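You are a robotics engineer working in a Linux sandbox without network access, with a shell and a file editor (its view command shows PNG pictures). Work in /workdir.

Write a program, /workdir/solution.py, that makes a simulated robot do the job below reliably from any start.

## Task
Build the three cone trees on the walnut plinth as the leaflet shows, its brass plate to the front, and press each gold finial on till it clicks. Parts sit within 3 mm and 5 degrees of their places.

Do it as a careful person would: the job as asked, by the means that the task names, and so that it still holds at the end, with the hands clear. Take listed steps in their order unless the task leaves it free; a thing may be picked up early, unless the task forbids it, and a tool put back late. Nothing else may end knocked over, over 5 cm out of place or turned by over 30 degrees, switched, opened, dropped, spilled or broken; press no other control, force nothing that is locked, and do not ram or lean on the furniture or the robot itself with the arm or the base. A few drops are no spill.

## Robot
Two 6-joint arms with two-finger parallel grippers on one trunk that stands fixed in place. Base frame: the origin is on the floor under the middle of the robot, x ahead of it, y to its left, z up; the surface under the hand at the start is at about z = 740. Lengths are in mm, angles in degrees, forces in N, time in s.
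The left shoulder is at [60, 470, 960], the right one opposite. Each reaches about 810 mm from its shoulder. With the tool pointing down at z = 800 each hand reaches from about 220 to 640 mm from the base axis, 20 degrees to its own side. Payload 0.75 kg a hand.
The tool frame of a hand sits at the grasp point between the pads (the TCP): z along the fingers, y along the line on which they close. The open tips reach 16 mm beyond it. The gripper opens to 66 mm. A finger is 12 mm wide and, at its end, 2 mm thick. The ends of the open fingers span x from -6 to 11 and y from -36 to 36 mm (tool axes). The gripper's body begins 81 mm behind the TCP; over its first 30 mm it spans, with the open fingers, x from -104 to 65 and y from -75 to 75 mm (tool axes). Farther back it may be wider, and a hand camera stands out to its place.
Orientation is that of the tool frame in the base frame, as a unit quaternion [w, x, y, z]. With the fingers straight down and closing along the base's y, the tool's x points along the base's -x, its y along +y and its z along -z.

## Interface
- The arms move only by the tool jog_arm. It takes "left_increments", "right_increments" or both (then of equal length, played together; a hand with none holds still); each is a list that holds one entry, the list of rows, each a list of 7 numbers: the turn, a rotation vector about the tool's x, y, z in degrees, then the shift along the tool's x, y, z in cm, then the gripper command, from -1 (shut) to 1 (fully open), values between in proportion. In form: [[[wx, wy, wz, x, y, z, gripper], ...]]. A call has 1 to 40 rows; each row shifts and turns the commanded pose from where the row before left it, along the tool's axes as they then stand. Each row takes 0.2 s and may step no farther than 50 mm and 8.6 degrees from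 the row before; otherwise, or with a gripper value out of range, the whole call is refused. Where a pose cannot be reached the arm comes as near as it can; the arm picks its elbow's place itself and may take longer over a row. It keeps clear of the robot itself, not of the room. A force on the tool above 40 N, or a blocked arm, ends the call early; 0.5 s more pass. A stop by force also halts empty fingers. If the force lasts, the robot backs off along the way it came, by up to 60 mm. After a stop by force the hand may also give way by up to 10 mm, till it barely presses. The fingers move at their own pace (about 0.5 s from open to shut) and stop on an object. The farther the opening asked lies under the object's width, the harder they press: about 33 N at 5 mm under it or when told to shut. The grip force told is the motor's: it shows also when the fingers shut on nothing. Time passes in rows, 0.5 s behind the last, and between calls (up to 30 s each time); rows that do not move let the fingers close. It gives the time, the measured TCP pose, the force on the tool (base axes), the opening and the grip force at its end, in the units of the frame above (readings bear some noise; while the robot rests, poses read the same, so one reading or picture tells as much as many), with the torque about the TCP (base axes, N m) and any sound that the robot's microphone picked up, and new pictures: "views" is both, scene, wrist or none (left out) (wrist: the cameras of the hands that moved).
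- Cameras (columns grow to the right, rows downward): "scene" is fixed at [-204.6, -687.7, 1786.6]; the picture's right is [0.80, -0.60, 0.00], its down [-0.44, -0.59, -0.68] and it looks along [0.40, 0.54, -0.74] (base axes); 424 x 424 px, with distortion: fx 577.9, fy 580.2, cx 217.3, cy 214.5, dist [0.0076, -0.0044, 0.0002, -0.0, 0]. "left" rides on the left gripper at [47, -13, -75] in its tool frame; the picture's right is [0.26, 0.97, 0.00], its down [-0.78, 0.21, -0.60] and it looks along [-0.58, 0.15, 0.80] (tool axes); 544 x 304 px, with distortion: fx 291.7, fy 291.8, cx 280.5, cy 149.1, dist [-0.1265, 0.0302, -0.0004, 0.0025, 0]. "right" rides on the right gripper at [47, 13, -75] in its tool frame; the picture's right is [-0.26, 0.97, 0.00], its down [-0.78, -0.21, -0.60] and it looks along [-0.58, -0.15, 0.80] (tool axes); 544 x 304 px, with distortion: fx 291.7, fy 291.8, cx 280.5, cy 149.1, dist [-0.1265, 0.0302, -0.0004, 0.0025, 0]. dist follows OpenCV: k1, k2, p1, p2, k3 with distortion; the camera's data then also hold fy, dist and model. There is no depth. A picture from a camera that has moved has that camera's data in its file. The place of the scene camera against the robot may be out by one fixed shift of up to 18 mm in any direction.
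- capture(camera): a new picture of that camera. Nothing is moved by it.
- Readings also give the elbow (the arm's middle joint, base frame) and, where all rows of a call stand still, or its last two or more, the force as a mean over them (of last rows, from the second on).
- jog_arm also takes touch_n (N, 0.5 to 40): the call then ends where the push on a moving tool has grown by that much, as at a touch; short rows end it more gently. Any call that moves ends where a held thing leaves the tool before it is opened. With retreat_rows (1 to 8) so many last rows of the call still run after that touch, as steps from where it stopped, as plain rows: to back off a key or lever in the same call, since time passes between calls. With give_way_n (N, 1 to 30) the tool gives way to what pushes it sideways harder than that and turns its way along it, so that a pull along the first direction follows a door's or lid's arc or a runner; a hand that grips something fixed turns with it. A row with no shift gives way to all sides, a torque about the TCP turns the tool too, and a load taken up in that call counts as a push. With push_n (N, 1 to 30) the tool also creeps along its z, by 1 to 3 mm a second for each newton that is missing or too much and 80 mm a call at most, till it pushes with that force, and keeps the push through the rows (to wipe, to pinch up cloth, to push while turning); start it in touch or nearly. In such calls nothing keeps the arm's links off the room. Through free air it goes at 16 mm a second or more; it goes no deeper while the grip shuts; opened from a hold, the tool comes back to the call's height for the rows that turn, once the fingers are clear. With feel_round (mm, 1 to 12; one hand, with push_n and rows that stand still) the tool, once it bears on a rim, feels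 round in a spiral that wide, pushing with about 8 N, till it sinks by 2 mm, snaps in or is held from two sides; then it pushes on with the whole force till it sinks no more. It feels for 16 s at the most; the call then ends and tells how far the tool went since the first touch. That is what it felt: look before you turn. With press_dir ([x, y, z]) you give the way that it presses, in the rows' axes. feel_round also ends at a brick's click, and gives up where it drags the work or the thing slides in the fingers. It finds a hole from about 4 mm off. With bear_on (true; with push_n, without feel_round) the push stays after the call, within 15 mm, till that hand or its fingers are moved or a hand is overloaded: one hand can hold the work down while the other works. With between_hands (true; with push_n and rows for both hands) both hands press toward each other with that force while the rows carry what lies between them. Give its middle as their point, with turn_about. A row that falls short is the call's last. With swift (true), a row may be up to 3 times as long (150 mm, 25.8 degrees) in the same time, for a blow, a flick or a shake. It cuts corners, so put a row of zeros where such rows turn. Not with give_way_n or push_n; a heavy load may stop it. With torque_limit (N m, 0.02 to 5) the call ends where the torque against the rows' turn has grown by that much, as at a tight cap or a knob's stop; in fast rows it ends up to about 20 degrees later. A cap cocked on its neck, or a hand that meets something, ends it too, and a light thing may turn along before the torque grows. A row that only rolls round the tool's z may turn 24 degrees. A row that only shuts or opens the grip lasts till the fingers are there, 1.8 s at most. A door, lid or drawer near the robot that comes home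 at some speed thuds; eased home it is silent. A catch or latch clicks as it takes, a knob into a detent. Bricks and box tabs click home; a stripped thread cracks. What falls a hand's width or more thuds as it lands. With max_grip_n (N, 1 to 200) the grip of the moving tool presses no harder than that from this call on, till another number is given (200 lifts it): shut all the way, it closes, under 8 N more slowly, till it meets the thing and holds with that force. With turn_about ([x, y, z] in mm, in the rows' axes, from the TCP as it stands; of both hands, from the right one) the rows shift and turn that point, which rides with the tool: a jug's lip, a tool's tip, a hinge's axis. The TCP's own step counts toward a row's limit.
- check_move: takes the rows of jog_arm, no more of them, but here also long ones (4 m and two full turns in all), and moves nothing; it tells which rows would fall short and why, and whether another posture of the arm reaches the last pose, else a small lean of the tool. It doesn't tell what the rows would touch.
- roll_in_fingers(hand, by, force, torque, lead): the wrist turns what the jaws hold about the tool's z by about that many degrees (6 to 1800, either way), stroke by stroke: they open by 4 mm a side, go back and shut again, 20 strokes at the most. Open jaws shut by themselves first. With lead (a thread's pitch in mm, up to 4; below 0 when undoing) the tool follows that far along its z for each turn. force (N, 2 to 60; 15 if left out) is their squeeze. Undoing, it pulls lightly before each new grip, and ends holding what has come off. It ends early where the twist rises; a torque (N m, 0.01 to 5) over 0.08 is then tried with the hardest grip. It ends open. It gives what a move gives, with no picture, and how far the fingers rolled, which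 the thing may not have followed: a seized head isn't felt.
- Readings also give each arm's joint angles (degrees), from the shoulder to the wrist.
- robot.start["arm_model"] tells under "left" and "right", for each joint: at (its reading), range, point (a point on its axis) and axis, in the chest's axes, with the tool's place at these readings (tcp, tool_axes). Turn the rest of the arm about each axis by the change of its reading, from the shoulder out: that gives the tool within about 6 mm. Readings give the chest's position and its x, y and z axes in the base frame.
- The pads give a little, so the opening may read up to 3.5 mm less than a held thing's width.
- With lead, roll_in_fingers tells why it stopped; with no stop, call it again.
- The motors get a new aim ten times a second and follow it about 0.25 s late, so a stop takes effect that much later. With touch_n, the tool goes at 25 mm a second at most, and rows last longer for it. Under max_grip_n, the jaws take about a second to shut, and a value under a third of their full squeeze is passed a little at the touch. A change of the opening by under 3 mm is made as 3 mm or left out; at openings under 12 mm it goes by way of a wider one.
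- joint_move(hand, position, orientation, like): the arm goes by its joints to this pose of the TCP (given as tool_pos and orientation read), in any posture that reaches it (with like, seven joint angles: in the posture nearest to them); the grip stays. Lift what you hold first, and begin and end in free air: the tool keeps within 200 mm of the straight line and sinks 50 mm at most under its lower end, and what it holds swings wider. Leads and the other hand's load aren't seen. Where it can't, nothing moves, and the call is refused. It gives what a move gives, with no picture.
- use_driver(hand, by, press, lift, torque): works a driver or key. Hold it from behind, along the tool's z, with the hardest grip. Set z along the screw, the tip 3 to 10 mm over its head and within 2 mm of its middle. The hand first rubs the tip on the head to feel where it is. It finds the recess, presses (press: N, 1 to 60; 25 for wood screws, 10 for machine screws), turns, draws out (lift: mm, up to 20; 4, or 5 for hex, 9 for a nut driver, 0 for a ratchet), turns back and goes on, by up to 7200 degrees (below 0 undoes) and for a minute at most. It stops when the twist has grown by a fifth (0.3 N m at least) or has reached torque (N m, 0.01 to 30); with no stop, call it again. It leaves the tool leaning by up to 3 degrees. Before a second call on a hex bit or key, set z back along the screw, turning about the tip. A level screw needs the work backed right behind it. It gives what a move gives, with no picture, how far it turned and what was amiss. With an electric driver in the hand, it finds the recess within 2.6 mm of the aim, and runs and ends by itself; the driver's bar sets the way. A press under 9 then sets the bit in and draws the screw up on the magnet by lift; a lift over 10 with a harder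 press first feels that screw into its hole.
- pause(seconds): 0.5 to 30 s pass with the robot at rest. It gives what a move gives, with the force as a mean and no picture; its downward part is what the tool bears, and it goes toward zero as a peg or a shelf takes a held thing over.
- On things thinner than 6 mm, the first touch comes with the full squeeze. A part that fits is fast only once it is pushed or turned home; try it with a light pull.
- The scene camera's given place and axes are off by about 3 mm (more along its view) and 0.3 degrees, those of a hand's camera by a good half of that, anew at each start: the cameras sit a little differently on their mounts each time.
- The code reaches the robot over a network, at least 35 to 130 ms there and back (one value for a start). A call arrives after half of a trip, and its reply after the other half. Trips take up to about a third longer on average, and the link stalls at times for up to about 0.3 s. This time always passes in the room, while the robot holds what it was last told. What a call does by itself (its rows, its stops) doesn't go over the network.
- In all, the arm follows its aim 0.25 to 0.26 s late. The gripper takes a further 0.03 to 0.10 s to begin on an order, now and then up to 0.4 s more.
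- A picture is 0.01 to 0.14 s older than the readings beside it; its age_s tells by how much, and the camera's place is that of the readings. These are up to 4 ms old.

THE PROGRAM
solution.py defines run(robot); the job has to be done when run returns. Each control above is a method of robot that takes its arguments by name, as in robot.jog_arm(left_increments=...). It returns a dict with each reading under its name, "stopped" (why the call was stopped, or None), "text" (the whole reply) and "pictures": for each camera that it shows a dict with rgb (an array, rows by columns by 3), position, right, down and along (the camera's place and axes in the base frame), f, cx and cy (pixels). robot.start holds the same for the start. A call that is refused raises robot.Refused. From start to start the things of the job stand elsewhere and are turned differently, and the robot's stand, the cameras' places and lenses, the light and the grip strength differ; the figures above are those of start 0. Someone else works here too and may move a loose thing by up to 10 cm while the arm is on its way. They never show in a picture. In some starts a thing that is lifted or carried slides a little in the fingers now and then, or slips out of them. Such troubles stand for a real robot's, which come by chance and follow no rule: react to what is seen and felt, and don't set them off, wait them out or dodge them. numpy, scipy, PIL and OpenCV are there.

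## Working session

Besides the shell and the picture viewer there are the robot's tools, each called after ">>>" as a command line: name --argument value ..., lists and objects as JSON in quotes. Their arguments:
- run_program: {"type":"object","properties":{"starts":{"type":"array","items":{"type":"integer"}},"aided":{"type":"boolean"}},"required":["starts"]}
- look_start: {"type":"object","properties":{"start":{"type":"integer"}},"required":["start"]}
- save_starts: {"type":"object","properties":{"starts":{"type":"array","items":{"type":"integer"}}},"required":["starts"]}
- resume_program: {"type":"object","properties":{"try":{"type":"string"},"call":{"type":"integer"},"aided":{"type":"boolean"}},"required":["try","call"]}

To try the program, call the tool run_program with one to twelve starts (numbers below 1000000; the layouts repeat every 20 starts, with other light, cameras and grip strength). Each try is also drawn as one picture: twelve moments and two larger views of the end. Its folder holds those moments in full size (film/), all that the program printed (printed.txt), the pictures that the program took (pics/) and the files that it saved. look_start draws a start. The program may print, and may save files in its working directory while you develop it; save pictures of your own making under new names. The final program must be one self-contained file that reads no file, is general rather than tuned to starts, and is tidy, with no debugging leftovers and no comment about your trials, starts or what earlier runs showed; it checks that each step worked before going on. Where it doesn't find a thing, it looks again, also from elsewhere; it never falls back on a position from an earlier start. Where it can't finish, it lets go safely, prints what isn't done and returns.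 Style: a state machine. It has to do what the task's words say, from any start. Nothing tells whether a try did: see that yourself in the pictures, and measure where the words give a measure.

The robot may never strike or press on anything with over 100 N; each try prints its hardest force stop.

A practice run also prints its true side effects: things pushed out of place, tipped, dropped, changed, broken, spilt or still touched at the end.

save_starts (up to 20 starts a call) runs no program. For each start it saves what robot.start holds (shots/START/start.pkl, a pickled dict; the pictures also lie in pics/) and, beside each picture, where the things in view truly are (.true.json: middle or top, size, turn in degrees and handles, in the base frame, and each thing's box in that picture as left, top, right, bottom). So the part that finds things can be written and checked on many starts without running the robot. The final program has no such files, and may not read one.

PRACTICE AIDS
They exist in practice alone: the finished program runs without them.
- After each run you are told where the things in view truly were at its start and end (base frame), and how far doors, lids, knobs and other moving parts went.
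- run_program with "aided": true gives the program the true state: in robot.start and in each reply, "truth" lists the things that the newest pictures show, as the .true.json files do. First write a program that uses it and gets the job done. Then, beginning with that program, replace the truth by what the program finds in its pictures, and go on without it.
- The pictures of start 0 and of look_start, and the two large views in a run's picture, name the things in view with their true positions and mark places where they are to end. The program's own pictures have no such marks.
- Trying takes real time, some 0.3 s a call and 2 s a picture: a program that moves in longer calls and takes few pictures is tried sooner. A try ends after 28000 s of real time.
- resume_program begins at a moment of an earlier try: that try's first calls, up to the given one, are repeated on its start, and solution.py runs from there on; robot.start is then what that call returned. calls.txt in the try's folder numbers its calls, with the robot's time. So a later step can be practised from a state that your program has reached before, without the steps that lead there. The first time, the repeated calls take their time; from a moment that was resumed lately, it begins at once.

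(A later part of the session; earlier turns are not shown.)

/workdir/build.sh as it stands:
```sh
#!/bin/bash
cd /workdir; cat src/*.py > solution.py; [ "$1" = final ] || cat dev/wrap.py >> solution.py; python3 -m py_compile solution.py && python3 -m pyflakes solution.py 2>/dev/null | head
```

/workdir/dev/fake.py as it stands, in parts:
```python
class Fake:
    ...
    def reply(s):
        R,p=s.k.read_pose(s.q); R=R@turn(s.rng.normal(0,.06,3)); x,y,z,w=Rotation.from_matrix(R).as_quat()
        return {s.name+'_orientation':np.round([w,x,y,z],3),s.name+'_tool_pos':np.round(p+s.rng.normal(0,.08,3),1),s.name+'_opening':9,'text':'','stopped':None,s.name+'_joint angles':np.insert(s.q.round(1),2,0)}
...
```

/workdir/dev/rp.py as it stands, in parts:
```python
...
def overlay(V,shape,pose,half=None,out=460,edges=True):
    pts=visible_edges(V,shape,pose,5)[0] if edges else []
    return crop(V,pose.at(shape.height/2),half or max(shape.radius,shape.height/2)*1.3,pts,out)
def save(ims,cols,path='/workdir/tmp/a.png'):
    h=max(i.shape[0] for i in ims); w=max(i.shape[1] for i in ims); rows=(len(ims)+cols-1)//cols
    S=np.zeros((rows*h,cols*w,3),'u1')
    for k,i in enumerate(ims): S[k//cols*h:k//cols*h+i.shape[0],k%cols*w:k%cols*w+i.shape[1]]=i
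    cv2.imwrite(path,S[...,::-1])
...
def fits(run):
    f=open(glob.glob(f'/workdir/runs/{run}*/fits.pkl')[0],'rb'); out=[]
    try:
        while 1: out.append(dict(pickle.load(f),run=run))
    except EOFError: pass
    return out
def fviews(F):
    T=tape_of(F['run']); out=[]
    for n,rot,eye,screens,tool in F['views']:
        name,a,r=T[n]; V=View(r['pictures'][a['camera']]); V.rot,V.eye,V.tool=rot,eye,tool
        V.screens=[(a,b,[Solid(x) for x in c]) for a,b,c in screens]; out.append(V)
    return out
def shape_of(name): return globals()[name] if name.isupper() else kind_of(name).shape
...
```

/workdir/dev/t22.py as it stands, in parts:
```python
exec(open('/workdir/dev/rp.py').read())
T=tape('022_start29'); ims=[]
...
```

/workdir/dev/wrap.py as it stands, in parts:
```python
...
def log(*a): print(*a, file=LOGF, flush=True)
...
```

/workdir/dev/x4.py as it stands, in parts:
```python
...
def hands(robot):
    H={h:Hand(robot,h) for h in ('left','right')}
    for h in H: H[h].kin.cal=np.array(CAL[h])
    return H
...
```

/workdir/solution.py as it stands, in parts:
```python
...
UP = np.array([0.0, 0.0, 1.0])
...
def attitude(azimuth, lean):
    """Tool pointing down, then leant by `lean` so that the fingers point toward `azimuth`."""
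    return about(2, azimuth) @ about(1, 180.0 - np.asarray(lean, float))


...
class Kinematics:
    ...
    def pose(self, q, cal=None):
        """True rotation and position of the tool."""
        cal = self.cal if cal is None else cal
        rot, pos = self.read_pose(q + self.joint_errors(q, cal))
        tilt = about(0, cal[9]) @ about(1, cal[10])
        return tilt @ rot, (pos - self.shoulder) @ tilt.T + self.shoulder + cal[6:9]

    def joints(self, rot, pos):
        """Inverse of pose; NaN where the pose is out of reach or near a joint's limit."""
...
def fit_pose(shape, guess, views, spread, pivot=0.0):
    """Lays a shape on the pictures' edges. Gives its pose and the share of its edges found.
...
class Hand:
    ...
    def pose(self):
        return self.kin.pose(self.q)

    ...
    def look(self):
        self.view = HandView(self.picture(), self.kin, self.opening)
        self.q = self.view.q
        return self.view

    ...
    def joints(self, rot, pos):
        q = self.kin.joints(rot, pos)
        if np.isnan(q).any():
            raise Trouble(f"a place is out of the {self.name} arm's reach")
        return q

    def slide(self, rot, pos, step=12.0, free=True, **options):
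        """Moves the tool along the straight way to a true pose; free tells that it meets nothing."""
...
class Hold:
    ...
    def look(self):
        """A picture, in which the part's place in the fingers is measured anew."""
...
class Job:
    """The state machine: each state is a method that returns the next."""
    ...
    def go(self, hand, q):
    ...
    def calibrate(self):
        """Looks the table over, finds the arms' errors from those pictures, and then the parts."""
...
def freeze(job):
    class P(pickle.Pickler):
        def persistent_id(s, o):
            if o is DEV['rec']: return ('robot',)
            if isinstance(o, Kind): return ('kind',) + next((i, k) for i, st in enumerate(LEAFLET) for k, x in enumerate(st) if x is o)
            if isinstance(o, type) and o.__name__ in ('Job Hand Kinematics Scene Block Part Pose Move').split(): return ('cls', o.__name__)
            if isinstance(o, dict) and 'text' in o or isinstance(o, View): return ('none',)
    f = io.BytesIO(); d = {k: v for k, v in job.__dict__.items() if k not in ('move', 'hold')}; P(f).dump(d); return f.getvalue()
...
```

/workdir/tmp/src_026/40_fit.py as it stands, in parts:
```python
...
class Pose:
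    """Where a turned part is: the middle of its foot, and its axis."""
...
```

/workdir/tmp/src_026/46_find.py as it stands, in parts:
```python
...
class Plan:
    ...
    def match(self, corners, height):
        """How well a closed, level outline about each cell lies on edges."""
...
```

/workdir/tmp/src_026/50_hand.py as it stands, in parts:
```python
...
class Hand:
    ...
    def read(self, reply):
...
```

View /workdir/runs/026_start52/film.png

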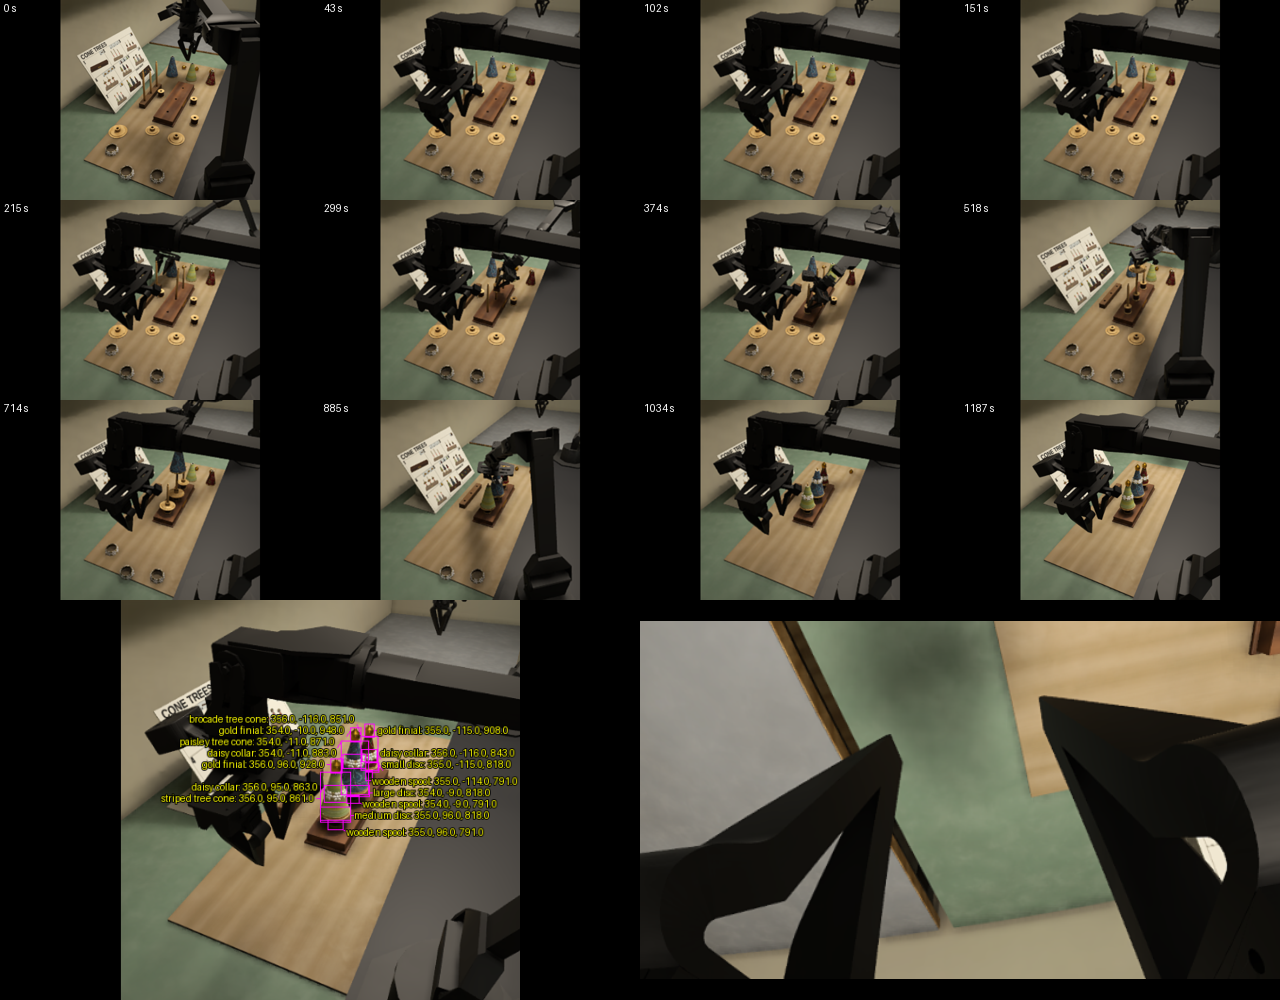

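```bash
cd /workdir && awk '/^\[70[0-9] /,/^\[727 /' runs/026_start43/log.txt | cut -c1-230 | head -40; echo ======; awk '/^\[69[0-9] /,/^\[776 /' runs/026_start45/log.txt | grep -v "  go " | cut -c1-330 | head -40
```

```text
[700 t908 c62] carry
   held 701 [2.7 0.5 7.8] lean 35.4 side -0.1 sup 0.63 open 50.3 mid [317.1  91.2 799. ] T[313.0, 93.0, 800.0] 0
[701 t908 c63] mate
      go right 2 [ 48.8  20.2  92.9 -30.8  43.1  52. ] miss [-0.9 -0.1  0.7]
   held 703 [2.5 1.1 8. ] lean 35.4 side -0.0 sup 0.54 open 50.3 mid [ 461.6 -113.6  931.6] T[458.0, -115.0, 932.0] 1
      sink 714 True 791:(-0.6 -0.5 -1.0) 909:(0.3 1.8 1.8) 903:(0.4 1.9 0.4) 895:(-0.0 0.6 0.7) 888:(0.0 -0.0 0.9) 881:(0.4 0.2 -0.2) 873:(0.4 0.6 0.4) 865:(-0.2 -0.2 0.5) 858:(1.0 -0.4 -0.1) 850:(0.8 -1.2 -0.8) 842:(-0.6 -0.1 -0.
      sink 718 False 833:(-0.2 0.0 0.5) 830:(0.7 1.1 2.1) 828:(1.3 1.5 4.2) 828:(1.3 1.8 4.3)
[718 t928 c63] release
[721 t932 c63] inspect
   fit see_placed d [-1.   0.5  3.6] foot [ 460.8 -113.3  833.7] tilt 1.7 sup 0.34 T[459.0, -113.0, 843.0] 0
      go right 3 [ 32.6  35.   85.6  12.5  53.9 -61.6] miss [ 0.5  2.1 -1. ]
      go right 1 [ 37.7  22.4 106.1   4.1  31.7 -12.9] miss [-0.8  0.5  2.2]
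   fit see_placed d [2.1 1.6 1.4] foot [ 464.3 -112.1  831.4] tilt 0.9 sup 0.34 T[459.0, -113.0, 843.0] 0
   TROUBLE 726 the collar is not on its tree
[726 t940 c63] recover
[729 t944 c63] survey
      go right 1 [ -4.2 -27.3 114.8   1.5  93.3  -8. ] miss [-2.1 -1.4 -0.9]
      go left 1 [  1.4 -27.7 120.8  -1.5  97.5 -10.1] miss [0.5 1.8 0.5]
      go left 1 [ 25.3   3.2  87.2   9.3 109.1  25.1] miss [ 1.1 -1.1 -3.5]
      go left 1 [ 32.8  34.   48.5  10.3  96.7 102.2] miss [-0.4 -1.5 -2.7]
      go left 1 [61.5  7.4 85.1  6.4 95.5 39.9] miss [-0.4  0.8 -1.6]
      go left 1 [55.8  7.1 79.   1.  94.9 -5.6] miss [0.7 0.4 0.1]
      go left 1 [ 47.    6.3  80.7  -1.4 103.6 -15. ] miss [-0.4  0.8  0.3]
      go left 1 [ 55.   11.8  79.1  -5.1  98.2 -36.8] miss [ 0.5 -1.2 -0.7]
      go left 1 [ 62.9  28.3  62.2 -34.5 111.1 -65.3] miss [-0.9 -0.6 -0.6]
      go left 1 [ 37.2  32.5  46.3   1.1 102.1 -84.1] miss [ 1.5  0.9 -0.6]
      go left 1 [ -5.2  10.2  75.6   1.5  95.3 -97.1] miss [-0.2  2.8 -3.3]
      go left 1 [  9.2 -26.4 125.2 -19.7  78.7 -98.3] miss [-0.6 -1.2  2.1]
      go left 1 [ -2.8 -26.9 113.6   0.5  93.8  -4.5] miss [-0.8  0.1  2.2]
      go right 1 [  1.3 -27.5 121.   -1.   97.8 -12.3] miss [ 0.8  0.1 -0.1]
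      go right 1 [ 25.3   3.2  87.6   8.7 109.7  22.8] miss [ 0.2 -0.8 -4. ]
      go right 1 [ 32.7  34.1  48.8  10.   96.5 100. ] miss [ 1.   1.8 -3.6]
      go right 1 [61.5  7.7 84.4  6.  97.1 37.8] miss [-0.2 -1.6  3.2]
      go right 1 [56.   7.1 79.5  0.8 94.8 -7.7] miss [-0.4  0.5  0.3]
      go right 1 [ 47.1   6.8  80.4  -2.  104.4 -17.1] miss [ 0.7 -1.1  0.7]
      go right 1 [ 55.1  12.3  79.5  -5.5  98.5 -39. ] miss [ 0.2  1.1 -3.5]
      go right 1 [ 62.8  28.8  62.1 -34.8 111.8 -67.4] miss [-0.5  0.8 -1.1]
      go right 1 [ 37.4  32.4  46.8   0.7 102.4 -86.3] miss [ 0.5 -0.7 -0.8]
      go right 1 [ -5.2  10.   75.5   1.4  96.1 -98.9] miss [-0.9 -2.6 -0.6]
      go right 1 [   8.9  -26.5  125.5  -19.7   78.9 -101.1] miss [-1.1  0.4  2.1]
======
[690 t1002 c83] choose
   == left collar [371.1 474.6 745.7] tilt 0 -> 1 None lean 35 q [ 17.1  31.2 117.3 -32.4  58.3 147.8]
[690 t1002 c85] sight
   fit measured d [ 0.5 -1.9  0.5] foot [354.9  40.8 811.3] tilt 0.3 sup 0.75 T[357.0, -69.0, 843.0] 0
   fit tenon_in d [ 0.8 -0.2  0.2] foot [355.9  40.1 932.7] tilt 0.3 sup 0.72 T[357.0, -69.0, 843.0] 0
[694 t1010 c85] approach
   fit approach d [ 1.8 -0.8 -0.3] foot [373.  473.7 745.4] tilt 0.6 sup 0.79 T[372.0, 473.0, 756.0] 0
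[697 t1018 c85] grasp
   grip [3.3 0.  8. ] lean 35.4 open 49.0 y off 0.1
[703 t1027 c85] carry
   held 704 [ 3.7 -0.5  8.6] lean 36.0 side -0.0 sup 0.59 open 49.0 mid [373.8 472.9 800.5] T[373.0, 472.0, 802.0] 0
[704 t1027 c85] mate
   held 706 [ 4.  -0.3  8.4] lean 35.8 side 0.1 sup 0.60 open 49.0 mid [351.9  42.1 962.6] T[353.0, 38.0, 963.0] 1
      sink 715 True 790:(0.1 -1.1 1.1) 949:(-1.7 3.6 -7.5) 933:(0.4 2.7 -2.7) 925:(-0.3 1.6 -1.1) 917:(0.3 1.1 -0.3) 909:(-0.4 -0.3 0.0) 901:(1.1 0.0 0.6) 894:(1.2 -0.2 -0.4) 886:(0.4 0.5 0.0) 878:(-0.3 1.0 -0.6)
      sink 720 False 875:(0.6 -1.0 1.3) 872:(-0.1 0.4 1.0) 870:(-0.0 -0.4 2.1) 868:(1.8 -2.0 4.3) 868:(1.3 -1.7 4.3)
[720 t1047 c86] release
[723 t1052 c86] inspect
   fit see_placed d [0. 0. 0.] foot [356.   41.1 870.3] tilt 0.0 sup 0.00 T[356.0, 37.0, 883.0] 0
   TROUBLE 724 a place is out of the left arm's reach
[724 t1052 c86] recover
[726 t1054 c86] survey
   stock 4 [('colla', 265, 413, 746, 0), ('finia', 268, -328, 746, 0), ('finia', 339, -319, 757, 90), ('finia', 448, -327, 746, 0)] holes [357.2 -62.4 774.3 356.2  42.6 774.3 354.7 147.6 774.6]
[773 t1134 c100] choose
   TROUBLE 773 a collar was not found
[773 t1134 c100] recover
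[773 t1134 c100] survey
   stock 4 [('colla', 265, 414, 746, 0), ('finia', 448, -327, 746, 0), ('finia', 339, -319, 757, 90), ('finia', 268, -328, 746, 0)] holes [357.2 -62.4 774.3 356.2  42.6 774.3 354.7 147.6 774.6]
[819 t1226 c115] choose
   == left collar [264.8 413.6 745.9] tilt 0 -> 1 None lean 35 q [ 36.8  24.2 134.5 -27.3  52.8 160.4]
[819 t1226 c116] sight
   fit measured d [ 2.6 -0.8  0.1] foot [357.7  39.8 811.4] tilt 0.2 sup 0.69 T[356.0, 37.0, 883.0] 0
   fit tenon_in d [-0.6 -1.1  0.1] foot [357.1  38.4 932.7] tilt 0.1 sup 0.63 T[356.0, 37.0, 883.0] 0
[823 t1248 c117] approach
   fit approach d [ 1.3 -2.2 -0.3] foot [266.2 411.4 745.7] tilt 0.4 sup 0.62 T[265.0, 412.0, 756.0] 0
[826 t1256 c117] grasp
   grip [2.5 0.  8.4] lean 35.4 open 49.0 y off -0.1
[832 t1264 c117] carry
   held 833 [ 3.2 -0.4  8.8] lean 36.3 side 0.3 sup 0.66 open 49.0 mid [266.9 410.  800.4] T[266.0, 411.0, 801.0] 0
[833 t1264 c117] mate
   held 835 [ 3.  -0.9  9.3] lean 35.9 side -0.3 sup 0.60 open 49.0 mid [353.   37.8 964.6] T[354.0, 34.0, 965.0] 1
```

```bash
cd /workdir && grep -n "press" runs/026_start61/log.txt | head -20; awk '/== right finial .*tilt 9/{c++} c==1' runs/026_start61/log.txt | grep -v "  go " | cut -c1-200 | sed -n '1,120p'
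```

```text
445:   == right press finial [ 417.5 -211.3  894.8] tilt 0 -> 0 None lean 0 q [33.5 21.1 89.2  3.8 73.8 59.7]
446:[774 t1034 c72] press
448:   fit press d [-0.3 -0.3 -0.1] foot [ 417.1 -211.6  894.6] tilt 0.6 sup 0.69 T[406.0, -464.0, 757.0] 90
488:   == right press finial [414.2  -6.4 915.2] tilt 1 -> 2 None lean 10 q [50.4 44.5 45.4  4.2 84.1 -1.4]
489:[817 t1090 c75] press
491:   fit press d [-0.3  1.5 -0.2] foot [413.6  -5.1 915. ] tilt 2.3 sup 0.53 T[407.0, -6.0, 929.0] 1
518:   == left press finial [416.1  -0.6 916.2] tilt 2 -> 2 None lean 10 q [54.6 45.2 44.2 -2.7 80.2 -1.9]
519:[848 t1122 c75] press
522:   fit press d [ 0.5  0.3 -0.5] foot [416.6  -0.1 915.6] tilt 1.9 sup 0.80 T[410.0, -1.0, 929.0] 2
538:   == right press finial [414.7  -5.4 914.4] tilt 3 -> 2 None lean 9 q [50.4 44.8 45.   4.2 84.2 -1.4]
539:[870 t1154 c76] press
542:   fit press d [-0.2  0.9  0.1] foot [414.2  -4.7 914.5] tilt 2.8 sup 0.53 T[407.0, -6.0, 929.0] 1
578:   == right press finial [ 412.9 -110.8  935.7] tilt 1 -> 1 None lean 1 q [43.1 31.9 63.4  3.8 88.8 57.3]
579:[915 t1221 c78] press
581:   fit press d [-0.2  1.  -0.4] foot [ 412.7 -109.8  935.3] tilt 0.5 sup 0.76 T[408.0, -5.0, 929.0] 1
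   == right finial [ 482.4 -467.9  756.6] tilt 90 -> 2 None lean 55 q [-12.   53.7  69.6  24.2  90.8  20. ]
[792 t1053 c74] sight
   fit measured d [ 0.5  0.3 -0.2] foot [415.7  -5.  811.8] tilt 0.4 sup 0.59 T[483.0, -479.0, 757.0] 90
   fit tenon_in d [-0.8  0.6  0.2] foot [414.6  -5.  913.3] tilt 0.1 sup 0.45 T[483.0, -479.0, 757.0] 90
[796 t1061 c74] approach
   fit approach d [ 2.7 -0.4 -0.2] foot [ 485.1 -468.3  756.4] tilt 89.9 sup 0.67 T[483.0, -479.0, 757.0] 90
[799 t1067 c74] grasp
   grip [2.3 0.  9.3] lean 54.5 open 22.0 y off -0.1
[805 t1075 c74] carry
   held 806 [ 2.9 -0.3  9.7] lean 53.9 side -0.1 sup 0.71 open 22.0 mid [ 495.7 -477.5  800.3] T[482.0, -478.0, 801.0] 90
[806 t1075 c74] mate
   held 808 [ 2.9 -0.3  9.5] lean 53.9 side -0.1 sup 0.65 open 22.0 mid [415.4  -5.9 946. ] T[409.0, -6.0, 944.0] 2
   fit measured d [-1.2 -0.   1.2] foot [414.4  -4.6 813. ] tilt 0.6 sup 0.52 T[409.0, -6.0, 944.0] 2
   fit tenon_in d [-0.7  0.6 -0.1] foot [413.6  -5.  914.2] tilt 0.0 sup 0.43 T[409.0, -6.0, 944.0] 2
      sink 812 True 801:(-0.8 0.1 -1.5) 933:(0.1 -1.9 -9.5) 930:(0.0 -1.0 -9.7) 928:(-0.0 -0.1 -5.3) 920:(0.2 -0.4 0.4)
      sink 813 True 918:(-0.2 -0.8 -2.3)
[813 t1085 c75] release
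[816 t1090 c75] inspect
   fit see_placed d [ 0.6 -1.6  1.7] foot [414.2  -6.4 915.2] tilt 0.5 sup 0.70 T[407.0, -6.0, 929.0] 1
   book 2 finial True 1
   book 2 finial True 1
[817 t1090 c75] choose
   == right press finial [414.2  -6.4 915.2] tilt 1 -> 2 None lean 10 q [50.4 44.5 45.4  4.2 84.1 -1.4]
[817 t1090 c75] press
   fit press d [-0.3  1.5 -0.2] foot [413.6  -5.1 915. ] tilt 2.3 sup 0.53 T[407.0, -6.0, 929.0] 1
      push 1.5 z 954.7 [-1.2 -1.4 -1.1] [12.4 16.   1.5] 15.8
      push 3.0 z 954.4 [-0.2 -1.2 -0.3] [10.3 13.6  1.4] 15.8
      push 4.5 z 952.4 [-1.5 -2.3 -2. ] [12.4 14.5  4.4] 16.2
      push 6.0 z 952.2 [ 0.  -1.7 -0.2] [7.9 9.5 2.2] 16.2
      push 7.5 z 952.0 [-0.5 -2.8 -0.2] [-0.7 -1.5  1.9] 16.6
      push 9.0 z 952.1 [-0.7 -2.8  0.1] [2.2 1.8 3. ] 16.6
      push 10.5 z 952.4 [-0.7 -2.3  0.3] [-6.6 -9.1  0. ] 16.6
      push 12.0 z 953.4 [-0.8 -1.4  1. ] [-10.3 -13.6  -4.6] 15.8
      push 13.5 z 953.3 [-1.1 -1.2 -0.1] [-2.9 -3.3  1.4] 15.8
      push 15.0 z 952.9 [-1.1 -1.2 -0.4] [-3.2 -4.   1.9] 15.8
      push 16.5 z 951.8 [-1.1 -1.2 -1. ] [ -9.  -12.7   0.9] 16.6
      push 18.0 z 950.3 [-2.3 -0.2 -1.6] [-7.7 -9.6  4. ] 17.6
      push 19.5 z 948.3 [-1.  -0.4 -1.9] [ 8.1 10.2 14.1] 18.4
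      push 21.0 z 948.2 [-0.7 -0.1 -0.1] [ 6.4  9.1 16.8] 18.4
      push 22.5 z 947.6 [-1.4 -0.7 -0.5] [ 8.1  9.6 18.3] 18.4
      push 24.0 z 947.7 [-1.8 -1.5  0. ] [-3.6 -4.8 12.9] 18.4
      push 25.5 z 947.7 [-1.9 -1.7  0. ] [-6.2 -9.1 12.9] 18.4
      push 27.0 z 947.5 [-0.7 -2.4 -0.2] [ -7.5 -10.1  12.6] 18.7
      push 28.5 z 947.4 [-0.6 -1.5 -0. ] [ 3.6  5.4 19.3] 18.7
      !! 844 stopped in row 1 (right hand): the held thing left the tool; the commanded pose is now the measured one []
      push 30.0 z 920.3 [ -4.2  -4.7 -27.1] [-8.8 -9.5 -2.4] 16.9
[847 t1122 c75] inspect
   fit see_placed d [2.7 4.8 2.7] foot [416.1  -0.6 916.2] tilt 2.5 sup 0.50 T[410.0, -1.0, 929.0] 2
   book 2 finial True 1
   book 2 finial True 1
[848 t1122 c75] choose
   == left press finial [416.1  -0.6 916.2] tilt 2 -> 2 None lean 10 q [54.6 45.2 44.2 -2.7 80.2 -1.9]
[848 t1122 c75] press
   fit press d [ 0.5  0.3 -0.5] foot [416.6  -0.1 915.6] tilt 1.9 sup 0.80 T[410.0, -1.0, 929.0] 2
      push 1.5 z 954.8 [-1.   0.2 -3.1] [ 12.9 -15.7   3. ] 16.6
      push 3.0 z 955.5 [-2.   1.2  0.8] [-2.7  3.9 -3.8] 15.8
      push 4.5 z 952.5 [-1.3  0.5 -3. ] [ 10.  -14.5   5.3] 16.6
      push 6.0 z 953.3 [-2.   1.1  0.8] [-2.4  4.  -2.3] 16.9
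      push 7.5 z 953.3 [-2.2  1.3 -0. ] [-1.1  2.3 -1.6] 16.9
      push 9.0 z 951.7 [-2.2  0.9 -1.6] [ 6.  -9.1  5.5] 17.3
      push 10.5 z 952.3 [-2.5  0.6  0.5] [-10.2  14.4  -3.5] 15.8
      push 12.0 z 952.1 [-2.1  1.2 -0.1] [-2.6  5.9  0.9] 15.8
      push 13.5 z 947.4 [-2.2  1.5 -4.7] [ 3.4 -4.5  4. ] 15.8
      push 15.0 z 940.5 [-1.7  1.5 -6.9] [-0.4  1.1  0.5] 15.8
[869 t1154 c76] inspect
   fit see_placed d [ 1.2 -1.   0.9] foot [414.7  -5.4 914.4] tilt 2.7 sup 0.71 T[407.0, -6.0, 929.0] 1
   book 2 finial True 1
   book 2 finial True 1
[870 t1154 c76] choose
   == right press finial [414.7  -5.4 914.4] tilt 3 -> 2 None lean 9 q [50.4 44.8 45.   4.2 84.2 -1.4]
[870 t1154 c76] press
   fit press d [-0.2  0.9  0.1] foot [414.2  -4.7 914.5] tilt 2.8 sup 0.53 T[407.0, -6.0, 929.0] 1
      push 1.5 z 951.6 [-0.2 -0.6 -2.9] [12.3 16.   4.3] 16.2
      push 3.0 z 949.1 [-0.4 -2.1 -2.5] [10.5 13.2  3.2] 15.8
      push 4.5 z 940.3 [-1.4 -1.9 -8.8] [11.7 14.8  2.2] 15.8
[884 t1176 c76] inspect
   fit see_placed d [1.6 1.2 1.1] foot [414.9  -4.  914.6] tilt 2.4 sup 0.58 T[408.0, -5.0, 929.0] 1
   book 2 finial True 1
   book 2 finial True 1
[885 t1176 c76] choose
```

```bash
cd /workdir && cat > dev/presses.py <<'E'
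import re,glob,sys
for f in sorted(glob.glob(f'/workdir/runs/{sys.argv[1]}*/log.txt')):
    print(f.split('/')[-2]); on=False
    for l in open(f):
        if l.startswith('   == '):
            on='press' in l
            if on: print('\n ',l.split()[1],re.search(r'-> (\d)',l)[1],l[l.index('lean'):].strip(),end=' ')
        if not on: continue
        m=re.match(r'   fit press .*foot \[(.*?)\]',l)
        if m: z0=float(m[1].split()[2])+36.5
        m=re.match(r'      push (\S+) z (\S+) \[(.*?)\] \[(.*?)\] (\S+)',l)
        if m: print(f'{float(m[1]):.0f}:{float(m[2])-z0:.1f}/{float(m[4].split()[2]):.0f}/{float(m[5])-16:.1f}',end=' ')
        if '!!' in l: print('*' if 'snap' in l else 'X',end='')
    print()
E
python3 dev/presses.py 026
```

```text
026_start43

026_start45

026_start52

  right 0 lean 1 q [ 51.2  24.6  83.6  -1.6  70.7 -54.2] 2:1.4/0/0.2 3:0.7/6/0.5 *4:-0.4/6/0.0 
  right 1 lean 6 q [58.3 37.8 53.6 -1.4 82.4 -5.1] 2:2.7/5/0.2 3:1.5/3/0.5 4:1.9/2/-0.2 6:1.2/6/0.0 8:1.2/1/0.0 9:1.2/2/0.0 10:1.4/-2/0.0 12:2.6/-2/-0.5 14:2.1/-5/-0.5 15:1.8/-1/-0.2 16:1.5/2/0.0 18:1.0/3/0.2 20:0.9/8/0.2 21:0.2/11/0.8 *22:-2.5/11/1.5 
  left 2 lean 0 q [51.2 25.9 77.3  0.4 75.6 56.8] 2:1.1/6/0.5 3:0.7/9/-0.5 4:0.6/11/-0.5 6:0.2/7/-0.2 8:0.1/10/-0.2 *9:0.9/22/-3.0 
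026_start61

  right 0 lean 0 q [33.5 21.1 89.2  3.8 73.8 59.7] 2:1.7/3/-0.2 3:0.7/10/0.6 4:0.4/11/0.6 6:-0.3/17/0.9 8:-0.3/16/0.9 9:-0.3/14/0.9 *10:-1.2/17/0.9 
  right 2 lean 10 q [50.4 44.5 45.4  4.2 84.1 -1.4] 2:3.2/2/-0.2 3:2.9/1/-0.2 4:0.9/4/0.2 6:0.7/2/0.2 8:0.5/2/0.6 9:0.6/3/0.6 10:0.9/0/0.6 12:1.9/-5/-0.2 14:1.8/1/-0.2 15:1.4/2/-0.2 16:0.3/1/0.6 18:-1.2/4/1.6 20:-3.2/14/2.4 21:-3.3/17/2.4 22:-3.9/18/2.4 24:-3.8/13/2.4 26:-3.8/13/2.4 27:-4.0/13/2.7 28:-4.1/19/2.7 X30:-31.2/-2/0.9 
  left 2 lean 10 q [54.6 45.2 44.2 -2.7 80.2 -1.9] 2:2.7/3/0.6 3:3.4/-4/-0.2 4:0.4/5/0.6 6:1.2/-2/0.9 8:1.2/-2/0.9 9:-0.4/6/1.3 10:0.2/-4/-0.2 12:0.0/1/-0.2 14:-4.7/4/-0.2 15:-11.6/0/-0.2 
  right 2 lean 9 q [50.4 44.8 45.   4.2 84.2 -1.4] 2:0.6/4/0.2 3:-1.9/3/-0.2 4:-10.7/2/-0.2 
  right 1 lean 1 q [43.1 31.9 63.4  3.8 88.8 57.3] *2:1.9/11/-3.0 
026_start70

  left 1 lean 5 q [51.5 39.2 50.9 -0.2 84.  -2.7] 2:1.5/4/0.0 3:1.1/4/0.4 4:1.0/1/0.4 6:1.9/3/-1.6 8:2.1/-1/-1.6 9:6.7/-5/1.2 10:8.9/-5/1.2 12:10.3/-4/1.2 14:9.7/-4/1.2 15:6.6/-5/1.2 16:0.3/5/1.2 *18:-0.4/3/0.4 
  right 0 lean 0 q [ 50.8  40.   57.5  -2.9  82.2 -60.5] 2:0.8/6/0.8 3:0.4/13/0.8 *4:-0.8/9/0.8 
  left 2 lean 1 q [ 44.1  26.   77.4  -0.4  75.8 -58.1] 2:3.2/4/0.0 3:1.2/4/0.4 4:-0.7/8/1.6 6:-2.1/13/2.0 8:-3.8/17/2.8 9:-3.8/17/2.8 *10:-4.9/18/2.8 
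026_start76

  right 0 lean 0 q [ 54.1  32.9  70.   -1.6  78.6 -59.7] 2:1.4/4/0.3 3:-0.3/8/0.6 4:-0.5/11/0.8 6:-0.5/9/0.8 8:-0.4/11/0.8 *9:-1.5/11/0.9 
  left 1 lean 2 q [56.3 35.6 57.1 -2.  86.8 60.7] 2:2.6/1/-0.1 3:2.3/2/-0.1 4:0.5/4/0.1 6:-0.9/7/0.8 8:-3.8/13/2.4 9:-4.1/12/2.6 10:-5.1/17/3.2 *12:-7.3/14/3.7 
  left 2 lean 1 q [ 49.3  18.9  88.4  -2.   72.3 -54.3] 2:2.3/3/-0.3 3:-1.1/4/0.3 4:-2.3/13/1.2 *6:-3.5/14/1.3 
```

```bash
cd /workdir && cat > dev/t44.py <<'E'
exec(open('/workdir/dev/rp.py').read())
ims=[]
for run in sys.argv[2:]:
    for F in fits(run):
        if F['who']=='see_placed' and F['name']==sys.argv[1]:
            for V in fviews(F)[-2:] if len(F['views'])>1 else fviews(F):
                im=overlay(V,shape_of(F['name']),Pose(*F['pose']),42,300); cv2.putText(im,f"{run[-2:]} {F['n']} {F['support']:.2f}",(3,15),0,.5,(255,255,0)); ims.append(im)
save(ims,5)
E
python3 dev/t44.py collar 026_start43 026_start45 026_start52 026_start61 026_start70
```

```text
(no output)
```

View /workdir/tmp/a.png

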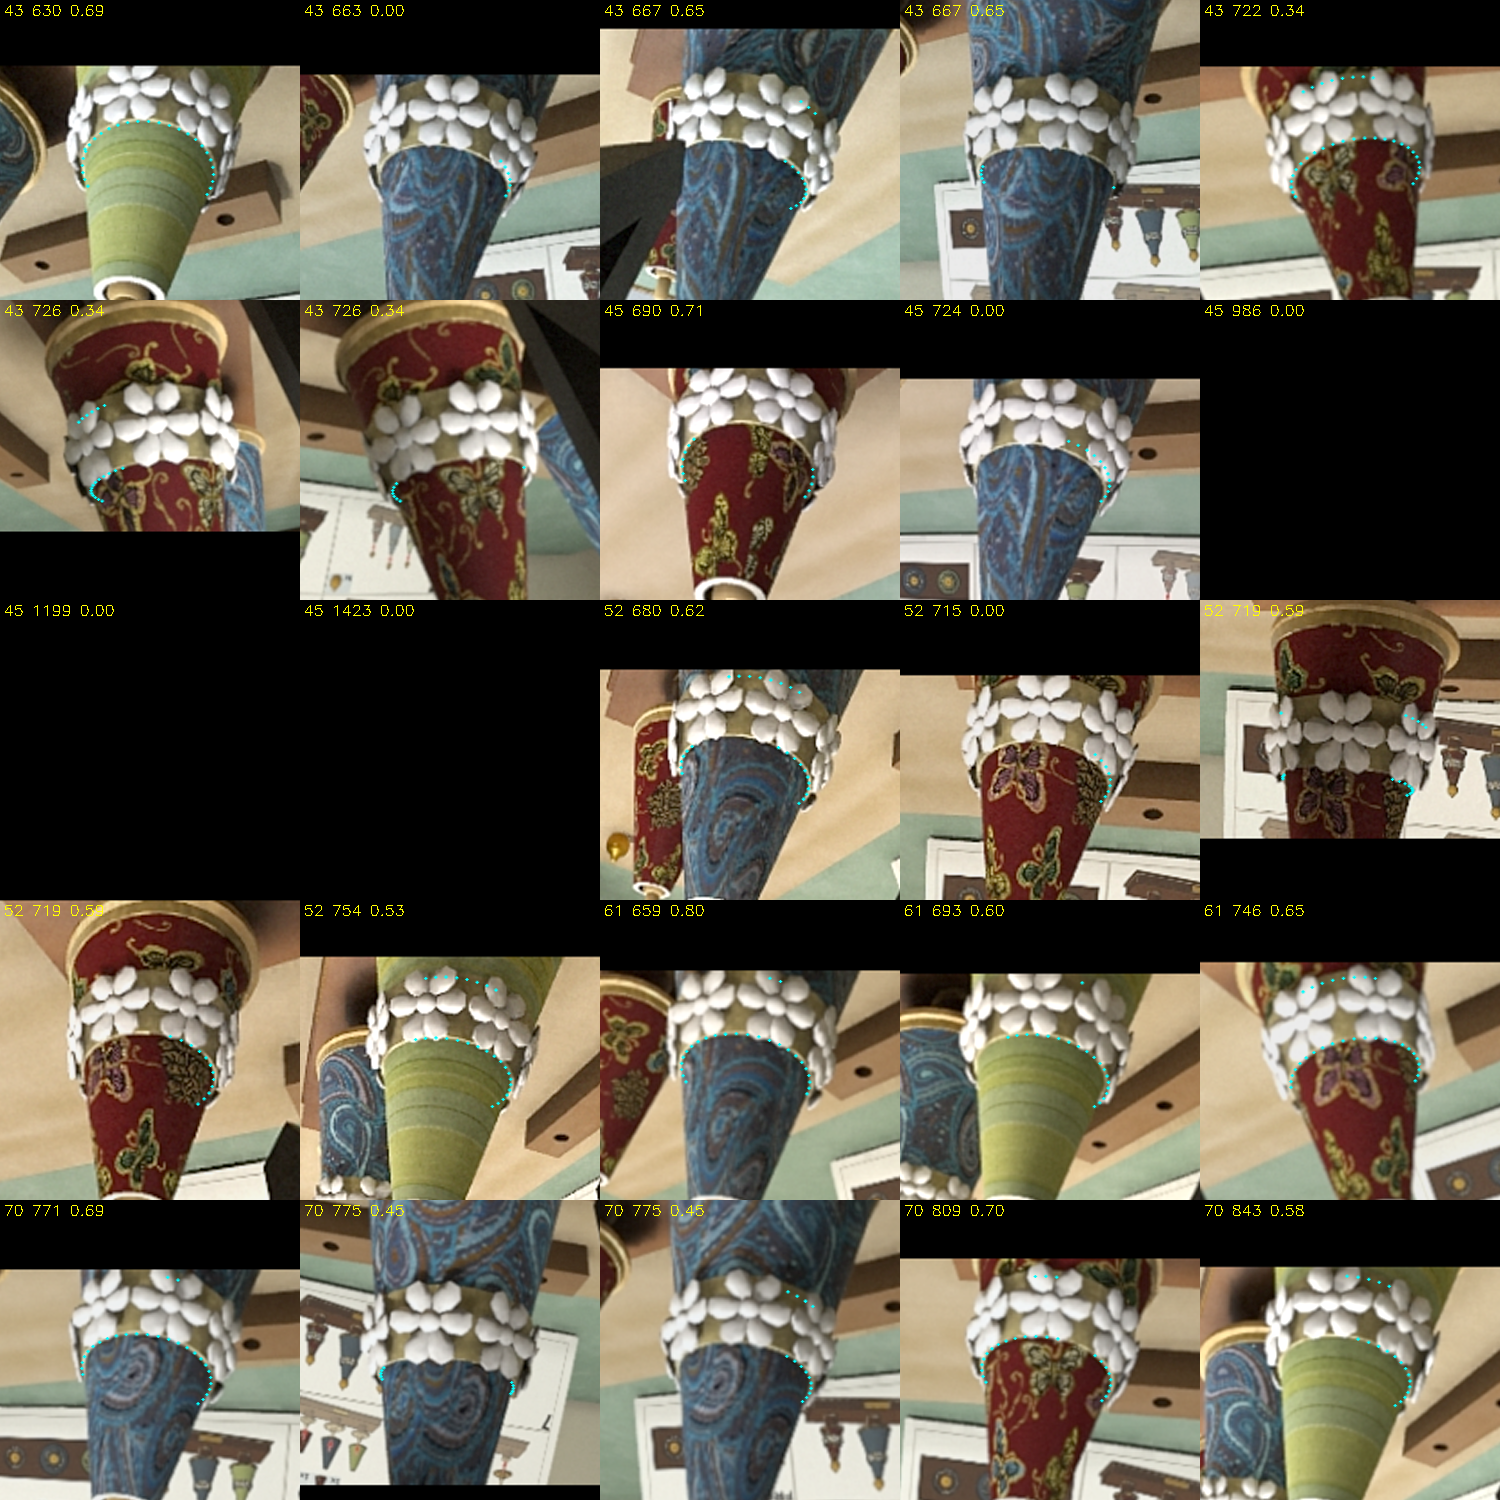

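```bash
cd /workdir && awk '/^\[48 /,/^\[27[0-9] /' runs/026_start76/log.txt | grep -v "  go " | cut -c1-300 | head -90
```

```text
[48 t83 c20] choose
   == right medium rod [491.9 -27.7 746.2] tilt 0 -> 2 None lean 35 q [ 41.3  47.   75.7  28.2  29.4 -47.2]
[48 t83 c23] sight
   fit measured d [-1.4  0.7  0.9] foot [354.5 147.2 774.9] tilt 0.0 sup 0.93 T[490.0, 110.0, 842.0] 0
[53 t114 c23] approach
   fit approach d [-1.4  0.5  0.1] foot [490.5 -27.2 746.3] tilt 0.1 sup 0.62 T[490.0, -30.0, 832.0] 0
[56 t121 c23] grasp
   grip [3.8 0.  6.4] lean 35.0 open 8.4 y off -0.1
[66 t132 c23] carry
   held 67 [3.5 0.5 6.5] lean 34.7 side -0.2 sup 0.68 open 8.4 mid [489.4 -26.7 877.2] T[490.0, 40.0, 822.0] 0
[67 t132 c23] mate
   held 69 [3.7 0.3 6.5] lean 35.1 side 0.1 sup 0.56 open 8.4 mid [355.4 144.7 873.5] T[356.0, 143.0, 873.0] 1
      sink 78 False 755:(-0.3 0.3 -0.1) 764:(0.5 0.5 -0.8) 773:(0.9 0.8 0.3) 782:(0.7 1.2 2.4) 791:(0.0 0.8 0.1) 783:(2.0 -0.1 0.1) 780:(1.2 2.8 4.0) 777:(0.8 1.1 0.2) 775:(-0.4 1.0 1.2) 773:(0.3 1.4 3.9) 770:(0.6 2.2 3.5) 768:(1.6 3.5 6.1) 768:(1.3 2.3 5.8) 766:(0.6 1.4 7.7)
   held 80 [3.8 0.1 6.4] lean 34.5 side -0.2 sup 0.49 open 8.6 mid [354.  147.1 866.4] T[354.0, 143.0, 867.0] 3
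      sink 88 False 780:(-0.6 -0.2 -0.3) 783:(-1.5 -3.6 -6.3) 780:(-1.5 -2.6 -4.5) 777:(-0.4 -0.2 -2.1) 773:(1.2 1.4 0.5) 770:(1.6 3.0 2.8) 768:(1.5 1.9 5.1) 767:(0.6 0.9 5.3) 765:(0.8 1.4 7.2)
   held 90 [3.6 0.3 6.4] lean 34.6 side -0.1 sup 0.52 open 8.7 mid [354.5 147.7 870.1] T[355.0, 145.0, 871.0] 1
      sink 99 False 780:(-0.3 -0.2 4.1) 783:(-2.5 -4.4 -3.7) 780:(-0.2 -1.7 -0.0) 777:(0.8 0.0 0.0) 775:(-0.3 -0.6 -3.4) 772:(-0.3 -0.0 -0.1) 770:(1.6 2.5 2.9) 767:(1.8 2.6 5.4) 767:(2.0 2.7 5.3) 765:(2.3 3.5 7.2)
   held 101 [3.7 0.3 6.4] lean 34.5 side -0.3 sup 0.59 open 8.7 mid [352.5 144.9 862.2] T[353.0, 141.0, 864.0] 2
      sink 111 False 780:(-1.5 -1.9 -3.8) 783:(1.0 1.5 2.6) 780:(1.5 0.8 0.9) 777:(0.1 -0.9 0.1) 775:(0.7 0.4 2.6) 772:(0.6 -0.0 0.9) 770:(0.6 1.7 3.3) 767:(1.0 2.3 4.7) 767:(1.6 3.6 5.1) 767:(1.4 3.2 5.0) 765:(1.3 2.0 6.7)
   held 113 [2.6 0.1 7.3] lean 28.1 side 0.4 sup 0.66 open 8.7 mid [351.  145.  869.4] T[352.0, 142.0, 872.0] 5
      sink 122 False 780:(-0.5 1.4 3.8) 783:(0.4 -0.8 -3.3) 780:(0.3 0.1 1.3) 777:(0.1 0.7 -0.5) 774:(-1.1 0.1 -1.9) 772:(-0.1 0.1 0.6) 769:(0.5 0.3 2.2) 767:(1.4 2.3 4.0) 767:(0.4 0.4 4.0) 765:(-0.0 -0.7 5.7)
   held 124 [2.4 0.1 7.3] lean 28.2 side 0.9 sup 0.50 open 8.7 mid [355.3 146.7 869.7] T[356.0, 144.0, 872.0] 2
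      sink 131 False 780:(0.5 -0.1 3.6) 783:(1.1 -1.8 1.4) 780:(1.1 1.0 1.4) 777:(-0.0 -0.2 -1.1) 774:(-1.3 -1.2 -2.6) 771:(0.4 -0.6 3.5) 769:(0.8 3.2 5.7) 766:(0.1 -0.6 4.8)
   held 133 [2.4 0.4 7.3] lean 28.2 side 0.6 sup 0.52 open 8.7 mid [355.5 150.2 864.1] T[356.0, 148.0, 867.0] 3
      sink 144 False 780:(0.4 0.0 -1.8) 783:(0.3 1.0 2.4) 780:(-1.4 -0.2 -2.9) 777:(0.6 1.9 3.5) 778:(-0.1 0.5 0.3) 776:(0.3 0.1 0.9) 773:(-0.9 0.4 0.2) 771:(-0.5 1.1 1.2) 768:(0.3 1.5 2.8) 767:(0.3 1.3 3.9) 767:(0.5 1.9 3.8) 765:(1.6 3.6 5.5)
   held 146 [2.5 0.2 7.4] lean 28.4 side 0.4 sup 0.64 open 8.7 mid [352.3 143.9 867.8] T[354.0, 142.0, 871.0] 3
   TROUBLE 146 the medium rod did not go on
[146 t204 c24] recover
[149 t207 c24] carry
   held 150 [2.6 0.1 7.4] lean 28.3 side 0.6 sup 0.60 open 8.7 mid [352.  142.7 873.9] T[353.0, 142.0, 877.0] 3
[150 t207 c24] sight
   TROUBLE 150 no room to put the medium rod in its place
[150 t207 c24] recover
[151 t208 c24] survey
   held 177 [2.5 0.3 7.3] lean 28.5 side 0.5 sup 0.83 open 8.7 mid [ 283.3 -461.4 1070.8] T[282.0, -461.0, 1073.0] 43
   held 179 [2.7 0.5 7.5] lean 28.0 side 0.3 sup 0.62 open 8.7 mid [ 397.5 -355.1 1097.6] T[398.0, -358.0, 1099.0] 48
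   held 181 [2.4 0.3 7.3] lean 28.5 side 0.5 sup 0.63 open 8.7 mid [ 480.9 -211.6 1061.2] T[480.0, -217.0, 1063.0] 41
   held 183 [2.4 0.2 7.3] lean 28.6 side 0.6 sup 0.67 open 8.7 mid [ 200.6 -154.4 1082.5] T[202.0, -154.0, 1084.0] 42
   held 185 [2.6 0.3 7.3] lean 28.3 side 0.5 sup 0.69 open 8.7 mid [ 268.1 -164.3 1106.3] T[269.0, -164.0, 1108.0] 31
   held 187 [2.4 0.3 7.2] lean 28.7 side 0.5 sup 0.86 open 8.7 mid [ 313.4 -184.5 1105.9] T[314.0, -184.0, 1107.0] 46
   held 189 [2.4 0.2 7.3] lean 28.7 side 0.5 sup 0.71 open 8.7 mid [ 294.9  -94.8 1066.8] T[294.0, -93.0, 1068.0] 43
   held 191 [2.7 0.1 7.4] lean 28.2 side 0.7 sup 0.65 open 8.7 mid [ 321.4  -91.  1054.3] T[318.0, -89.0, 1053.0] 77
   held 193 [2.7 0.4 7.4] lean 28.1 side 0.4 sup 0.69 open 8.7 mid [ 434.2 -100.1 1063.4] T[433.0, -99.0, 1065.0] 36
   held 195 [2.3 0.2 7.2] lean 28.7 side 0.6 sup 0.85 open 8.7 mid [ 447.4 -487.9 1085.6] T[445.0, -488.0, 1089.0] 24
   held 197 [2.4 0.2 7.3] lean 28.6 side 0.6 sup 0.72 open 8.7 mid [ 300.8 -519.5 1038.3] T[295.0, -517.0, 1039.0] 59
   stock 17 [('short', 491, 42, 746, 0), ('long', 490, 112, 746, 0), ('broca', 280, -214, 746, 0), ('paisl', 478, -212, 746, 0), ('strip', 369, -197, 746, 0), ('spool', 262, 103, 746, 0), ('spool', 252, 213, 746, 0), ('spool', 232, 1, 746, 0), ('small', 340, 276, 747, 0), ('large', 472, 332, 746, 0)
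[198 t292 c43] carry
   held 199 [2.5 0.3 7.3] lean 28.6 side 0.5 sup 0.77 open 8.7 mid [ 298.7 -479.  1098. ] T[297.0, -480.0, 1100.0] 32
[199 t292 c43] sight
   TROUBLE 199 no room to put the medium rod in its place
[199 t292 c43] recover
[200 t309 c43] carry
   held 201 [2.4 0.3 7.3] lean 28.6 side 0.5 sup 0.77 open 8.7 mid [ 298.7 -479.  1098. ] T[297.0, -480.0, 1100.0] 32
[201 t309 c43] leave
   held 203 [2.4 0.3 7.2] lean 28.6 side 0.6 sup 0.79 open 8.7 mid [486.9 -27.9 862. ] T[490.0, 40.0, 822.0] 0
      sink 209 True 780:(-0.6 0.0 1.4) 787:(0.5 -0.2 1.8) 792:(-0.3 -0.8 -3.8) 779:(-0.2 -0.2 -1.0) 776:(-0.1 0.4 1.3) 774:(0.1 0.8 -0.2) 771:(-1.0 -0.3 -1.1) 769:(-0.2 -0.0 -0.3) 766:(1.9 1.0 1.0)
      sink 211 True 759:(1.5 0.7 2.0) 753:(0.9 0.9 1.0)
      sink 215 True 752:(0.8 0.5 1.1) 749:(1.0 0.3 1.3) 747:(0.8 0.3 1.0) 744:(1.0 0.4 1.1)
[215 t325 c43] release
[218 t331 c43] choose
   == right medium rod [490.5 -27.2 746.3] tilt 0 -> 2 None lean 35 q [ 41.4  46.9  76.   28.2  29.2 -47.2]
[218 t331 c46] sight
   fit measured d [-0.7 -0.3  0.3] foot [353.9 146.8 775.2] tilt 0.0 sup 0.87 T[490.0, 110.0, 842.0] 0
[222 t340 c46] approach
   fit approach d [-1.  -1.3  0.6] foot [489.5 -28.4 746.9] tilt 0.2 sup 0.58 T[490.0, -30.0, 832.0] 0
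[225 t345 c46] grasp
   grip [3.  0.  5.5] lean 34.8 open 8.7 y off 0.5
[235 t357 c46] carry
   held 236 [1.8 0.7 5.5] lean 34.3 side 0.3 sup 0.50 open 8.7 mid [489.9 -29.6 877.7] T[490.0, 40.0, 822.0] 0
[236 t357 c46] mate
   held 238 [1.4 0.5 5.4] lean 34.2 side 0.6 sup 0.56 open 8.7 mid [356.  144.7 873.9] T[357.0, 143.0, 872.0] 1
      sink 245 True 756:(-0.1 -0.1 2.6) 765:(-0.5 -0.3 0.5) 774:(-0.0 0.6 -0.9) 783:(0.6 1.5 1.1) 792:(1.2 -2.1 -0.5) 783:(0.3 -0.1 -1.1) 780:(-0.3 0.5 -1.1) 778:(0.1 0.9 1.6) 777:(0.5 1.6 3.0) 774:(0.5 -1.2 0.2) 772:(0.3 0.6 2.0) 769:(0.4 -0.5 0.9)
      sink 247 True 762:(0.4 1.0 0.4) 758:(0.5 0.5 -0.1)
      sink 249 True 755:(0.2 0.1 1.2) 753:(0.4 0.1 1.1)
[249 t370 c46] release
[252 t375 c46] inspect
   fit see_placed d [-0.2  0.2 -0. ] foot [353.7 147.  753.2] tilt 0.4 sup 0.68 T[354.0, 145.0, 838.0] 0
   book 2 medium rod True 1
   book 2 medium rod True 1
[253 t375 c46] choose
   == left short rod [491.2  42.2 745.9] tilt 0 -> 0 None lean 35 q [ 53.9  48.9  71.6 -41.6  40.8  72.5]
[253 t375 c48] sight
   fit measured d [-0.3  0.  -0.1] foot [356.6 -63.2 773.9] tilt 0.0 sup 0.94 T[490.0, 40.0, 822.0] 0
[258 t392 c49] approach
   fit approach d [ 0.2 -0.   0.2] foot [491.3  42.2 746.1] tilt 0.2 sup 0.62 T[490.0, 40.0, 822.0] 0
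[262 t399 c49] grasp
   grip [3.9 0.  6.9] lean 35.1 open 8.6 y off -0.0
[273 t412 c49] carry
```

```bash
cd /workdir && cat > dev/expB.py <<'E'
def real_run(robot):
    job = Job(robot)
    job.calibrate()
    open('state_%d.pkl' % robot.n, 'wb').write(freeze(job))
    hand = job.hands[0]
    rod = next(p for p in job.scene.loose if p.kind.name == 'long rod')
    top = rod.top(); rot = attitude(-90, 0)
    job.go(hand, hand.joints(rot, top + 30 * UP))
    hand.slide(rot, top - 20 * UP, rest=2)
    rod.pose, s = fit_pose(rod.kind.shape, rod.pose, [hand.look()], (2, 2, .3, .5, .5, 0), 180); top = rod.top()
    hand.slide(rot, top - 66 * UP, rest=2)
    for x in (0, 5, 10, 15, 20, 25, -5, -10, -15, -20, -25, -30):
        out = []; lagging = 0
        for d in [66, 66] + list(np.arange(70, 104, 2.0)):
            p = top - rot @ [x, 0, -d]
            hand.slide(rot, p, free=d < 76)
            loc = (top - hand.pose()[1]) @ hand.pose()[0]
            out.append('%.0f:(%.1f %.1f %.1f|%.0f)' % (d, *loc, hand.reply['left_force'][2]))
            lagging = lagging + 1 if d + loc[2] > 3.2 else 0
            if lagging >= 2: break
        log('PROBE', x, ' '.join(out[-5:]))
        hand.slide(rot, top - rot @ [x, 0, -66], free=False)
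    hand.slide(rot, top + 30 * UP)
E
./build.sh && cat dev/expB.py >> solution.py
```

```text
(no output)
```

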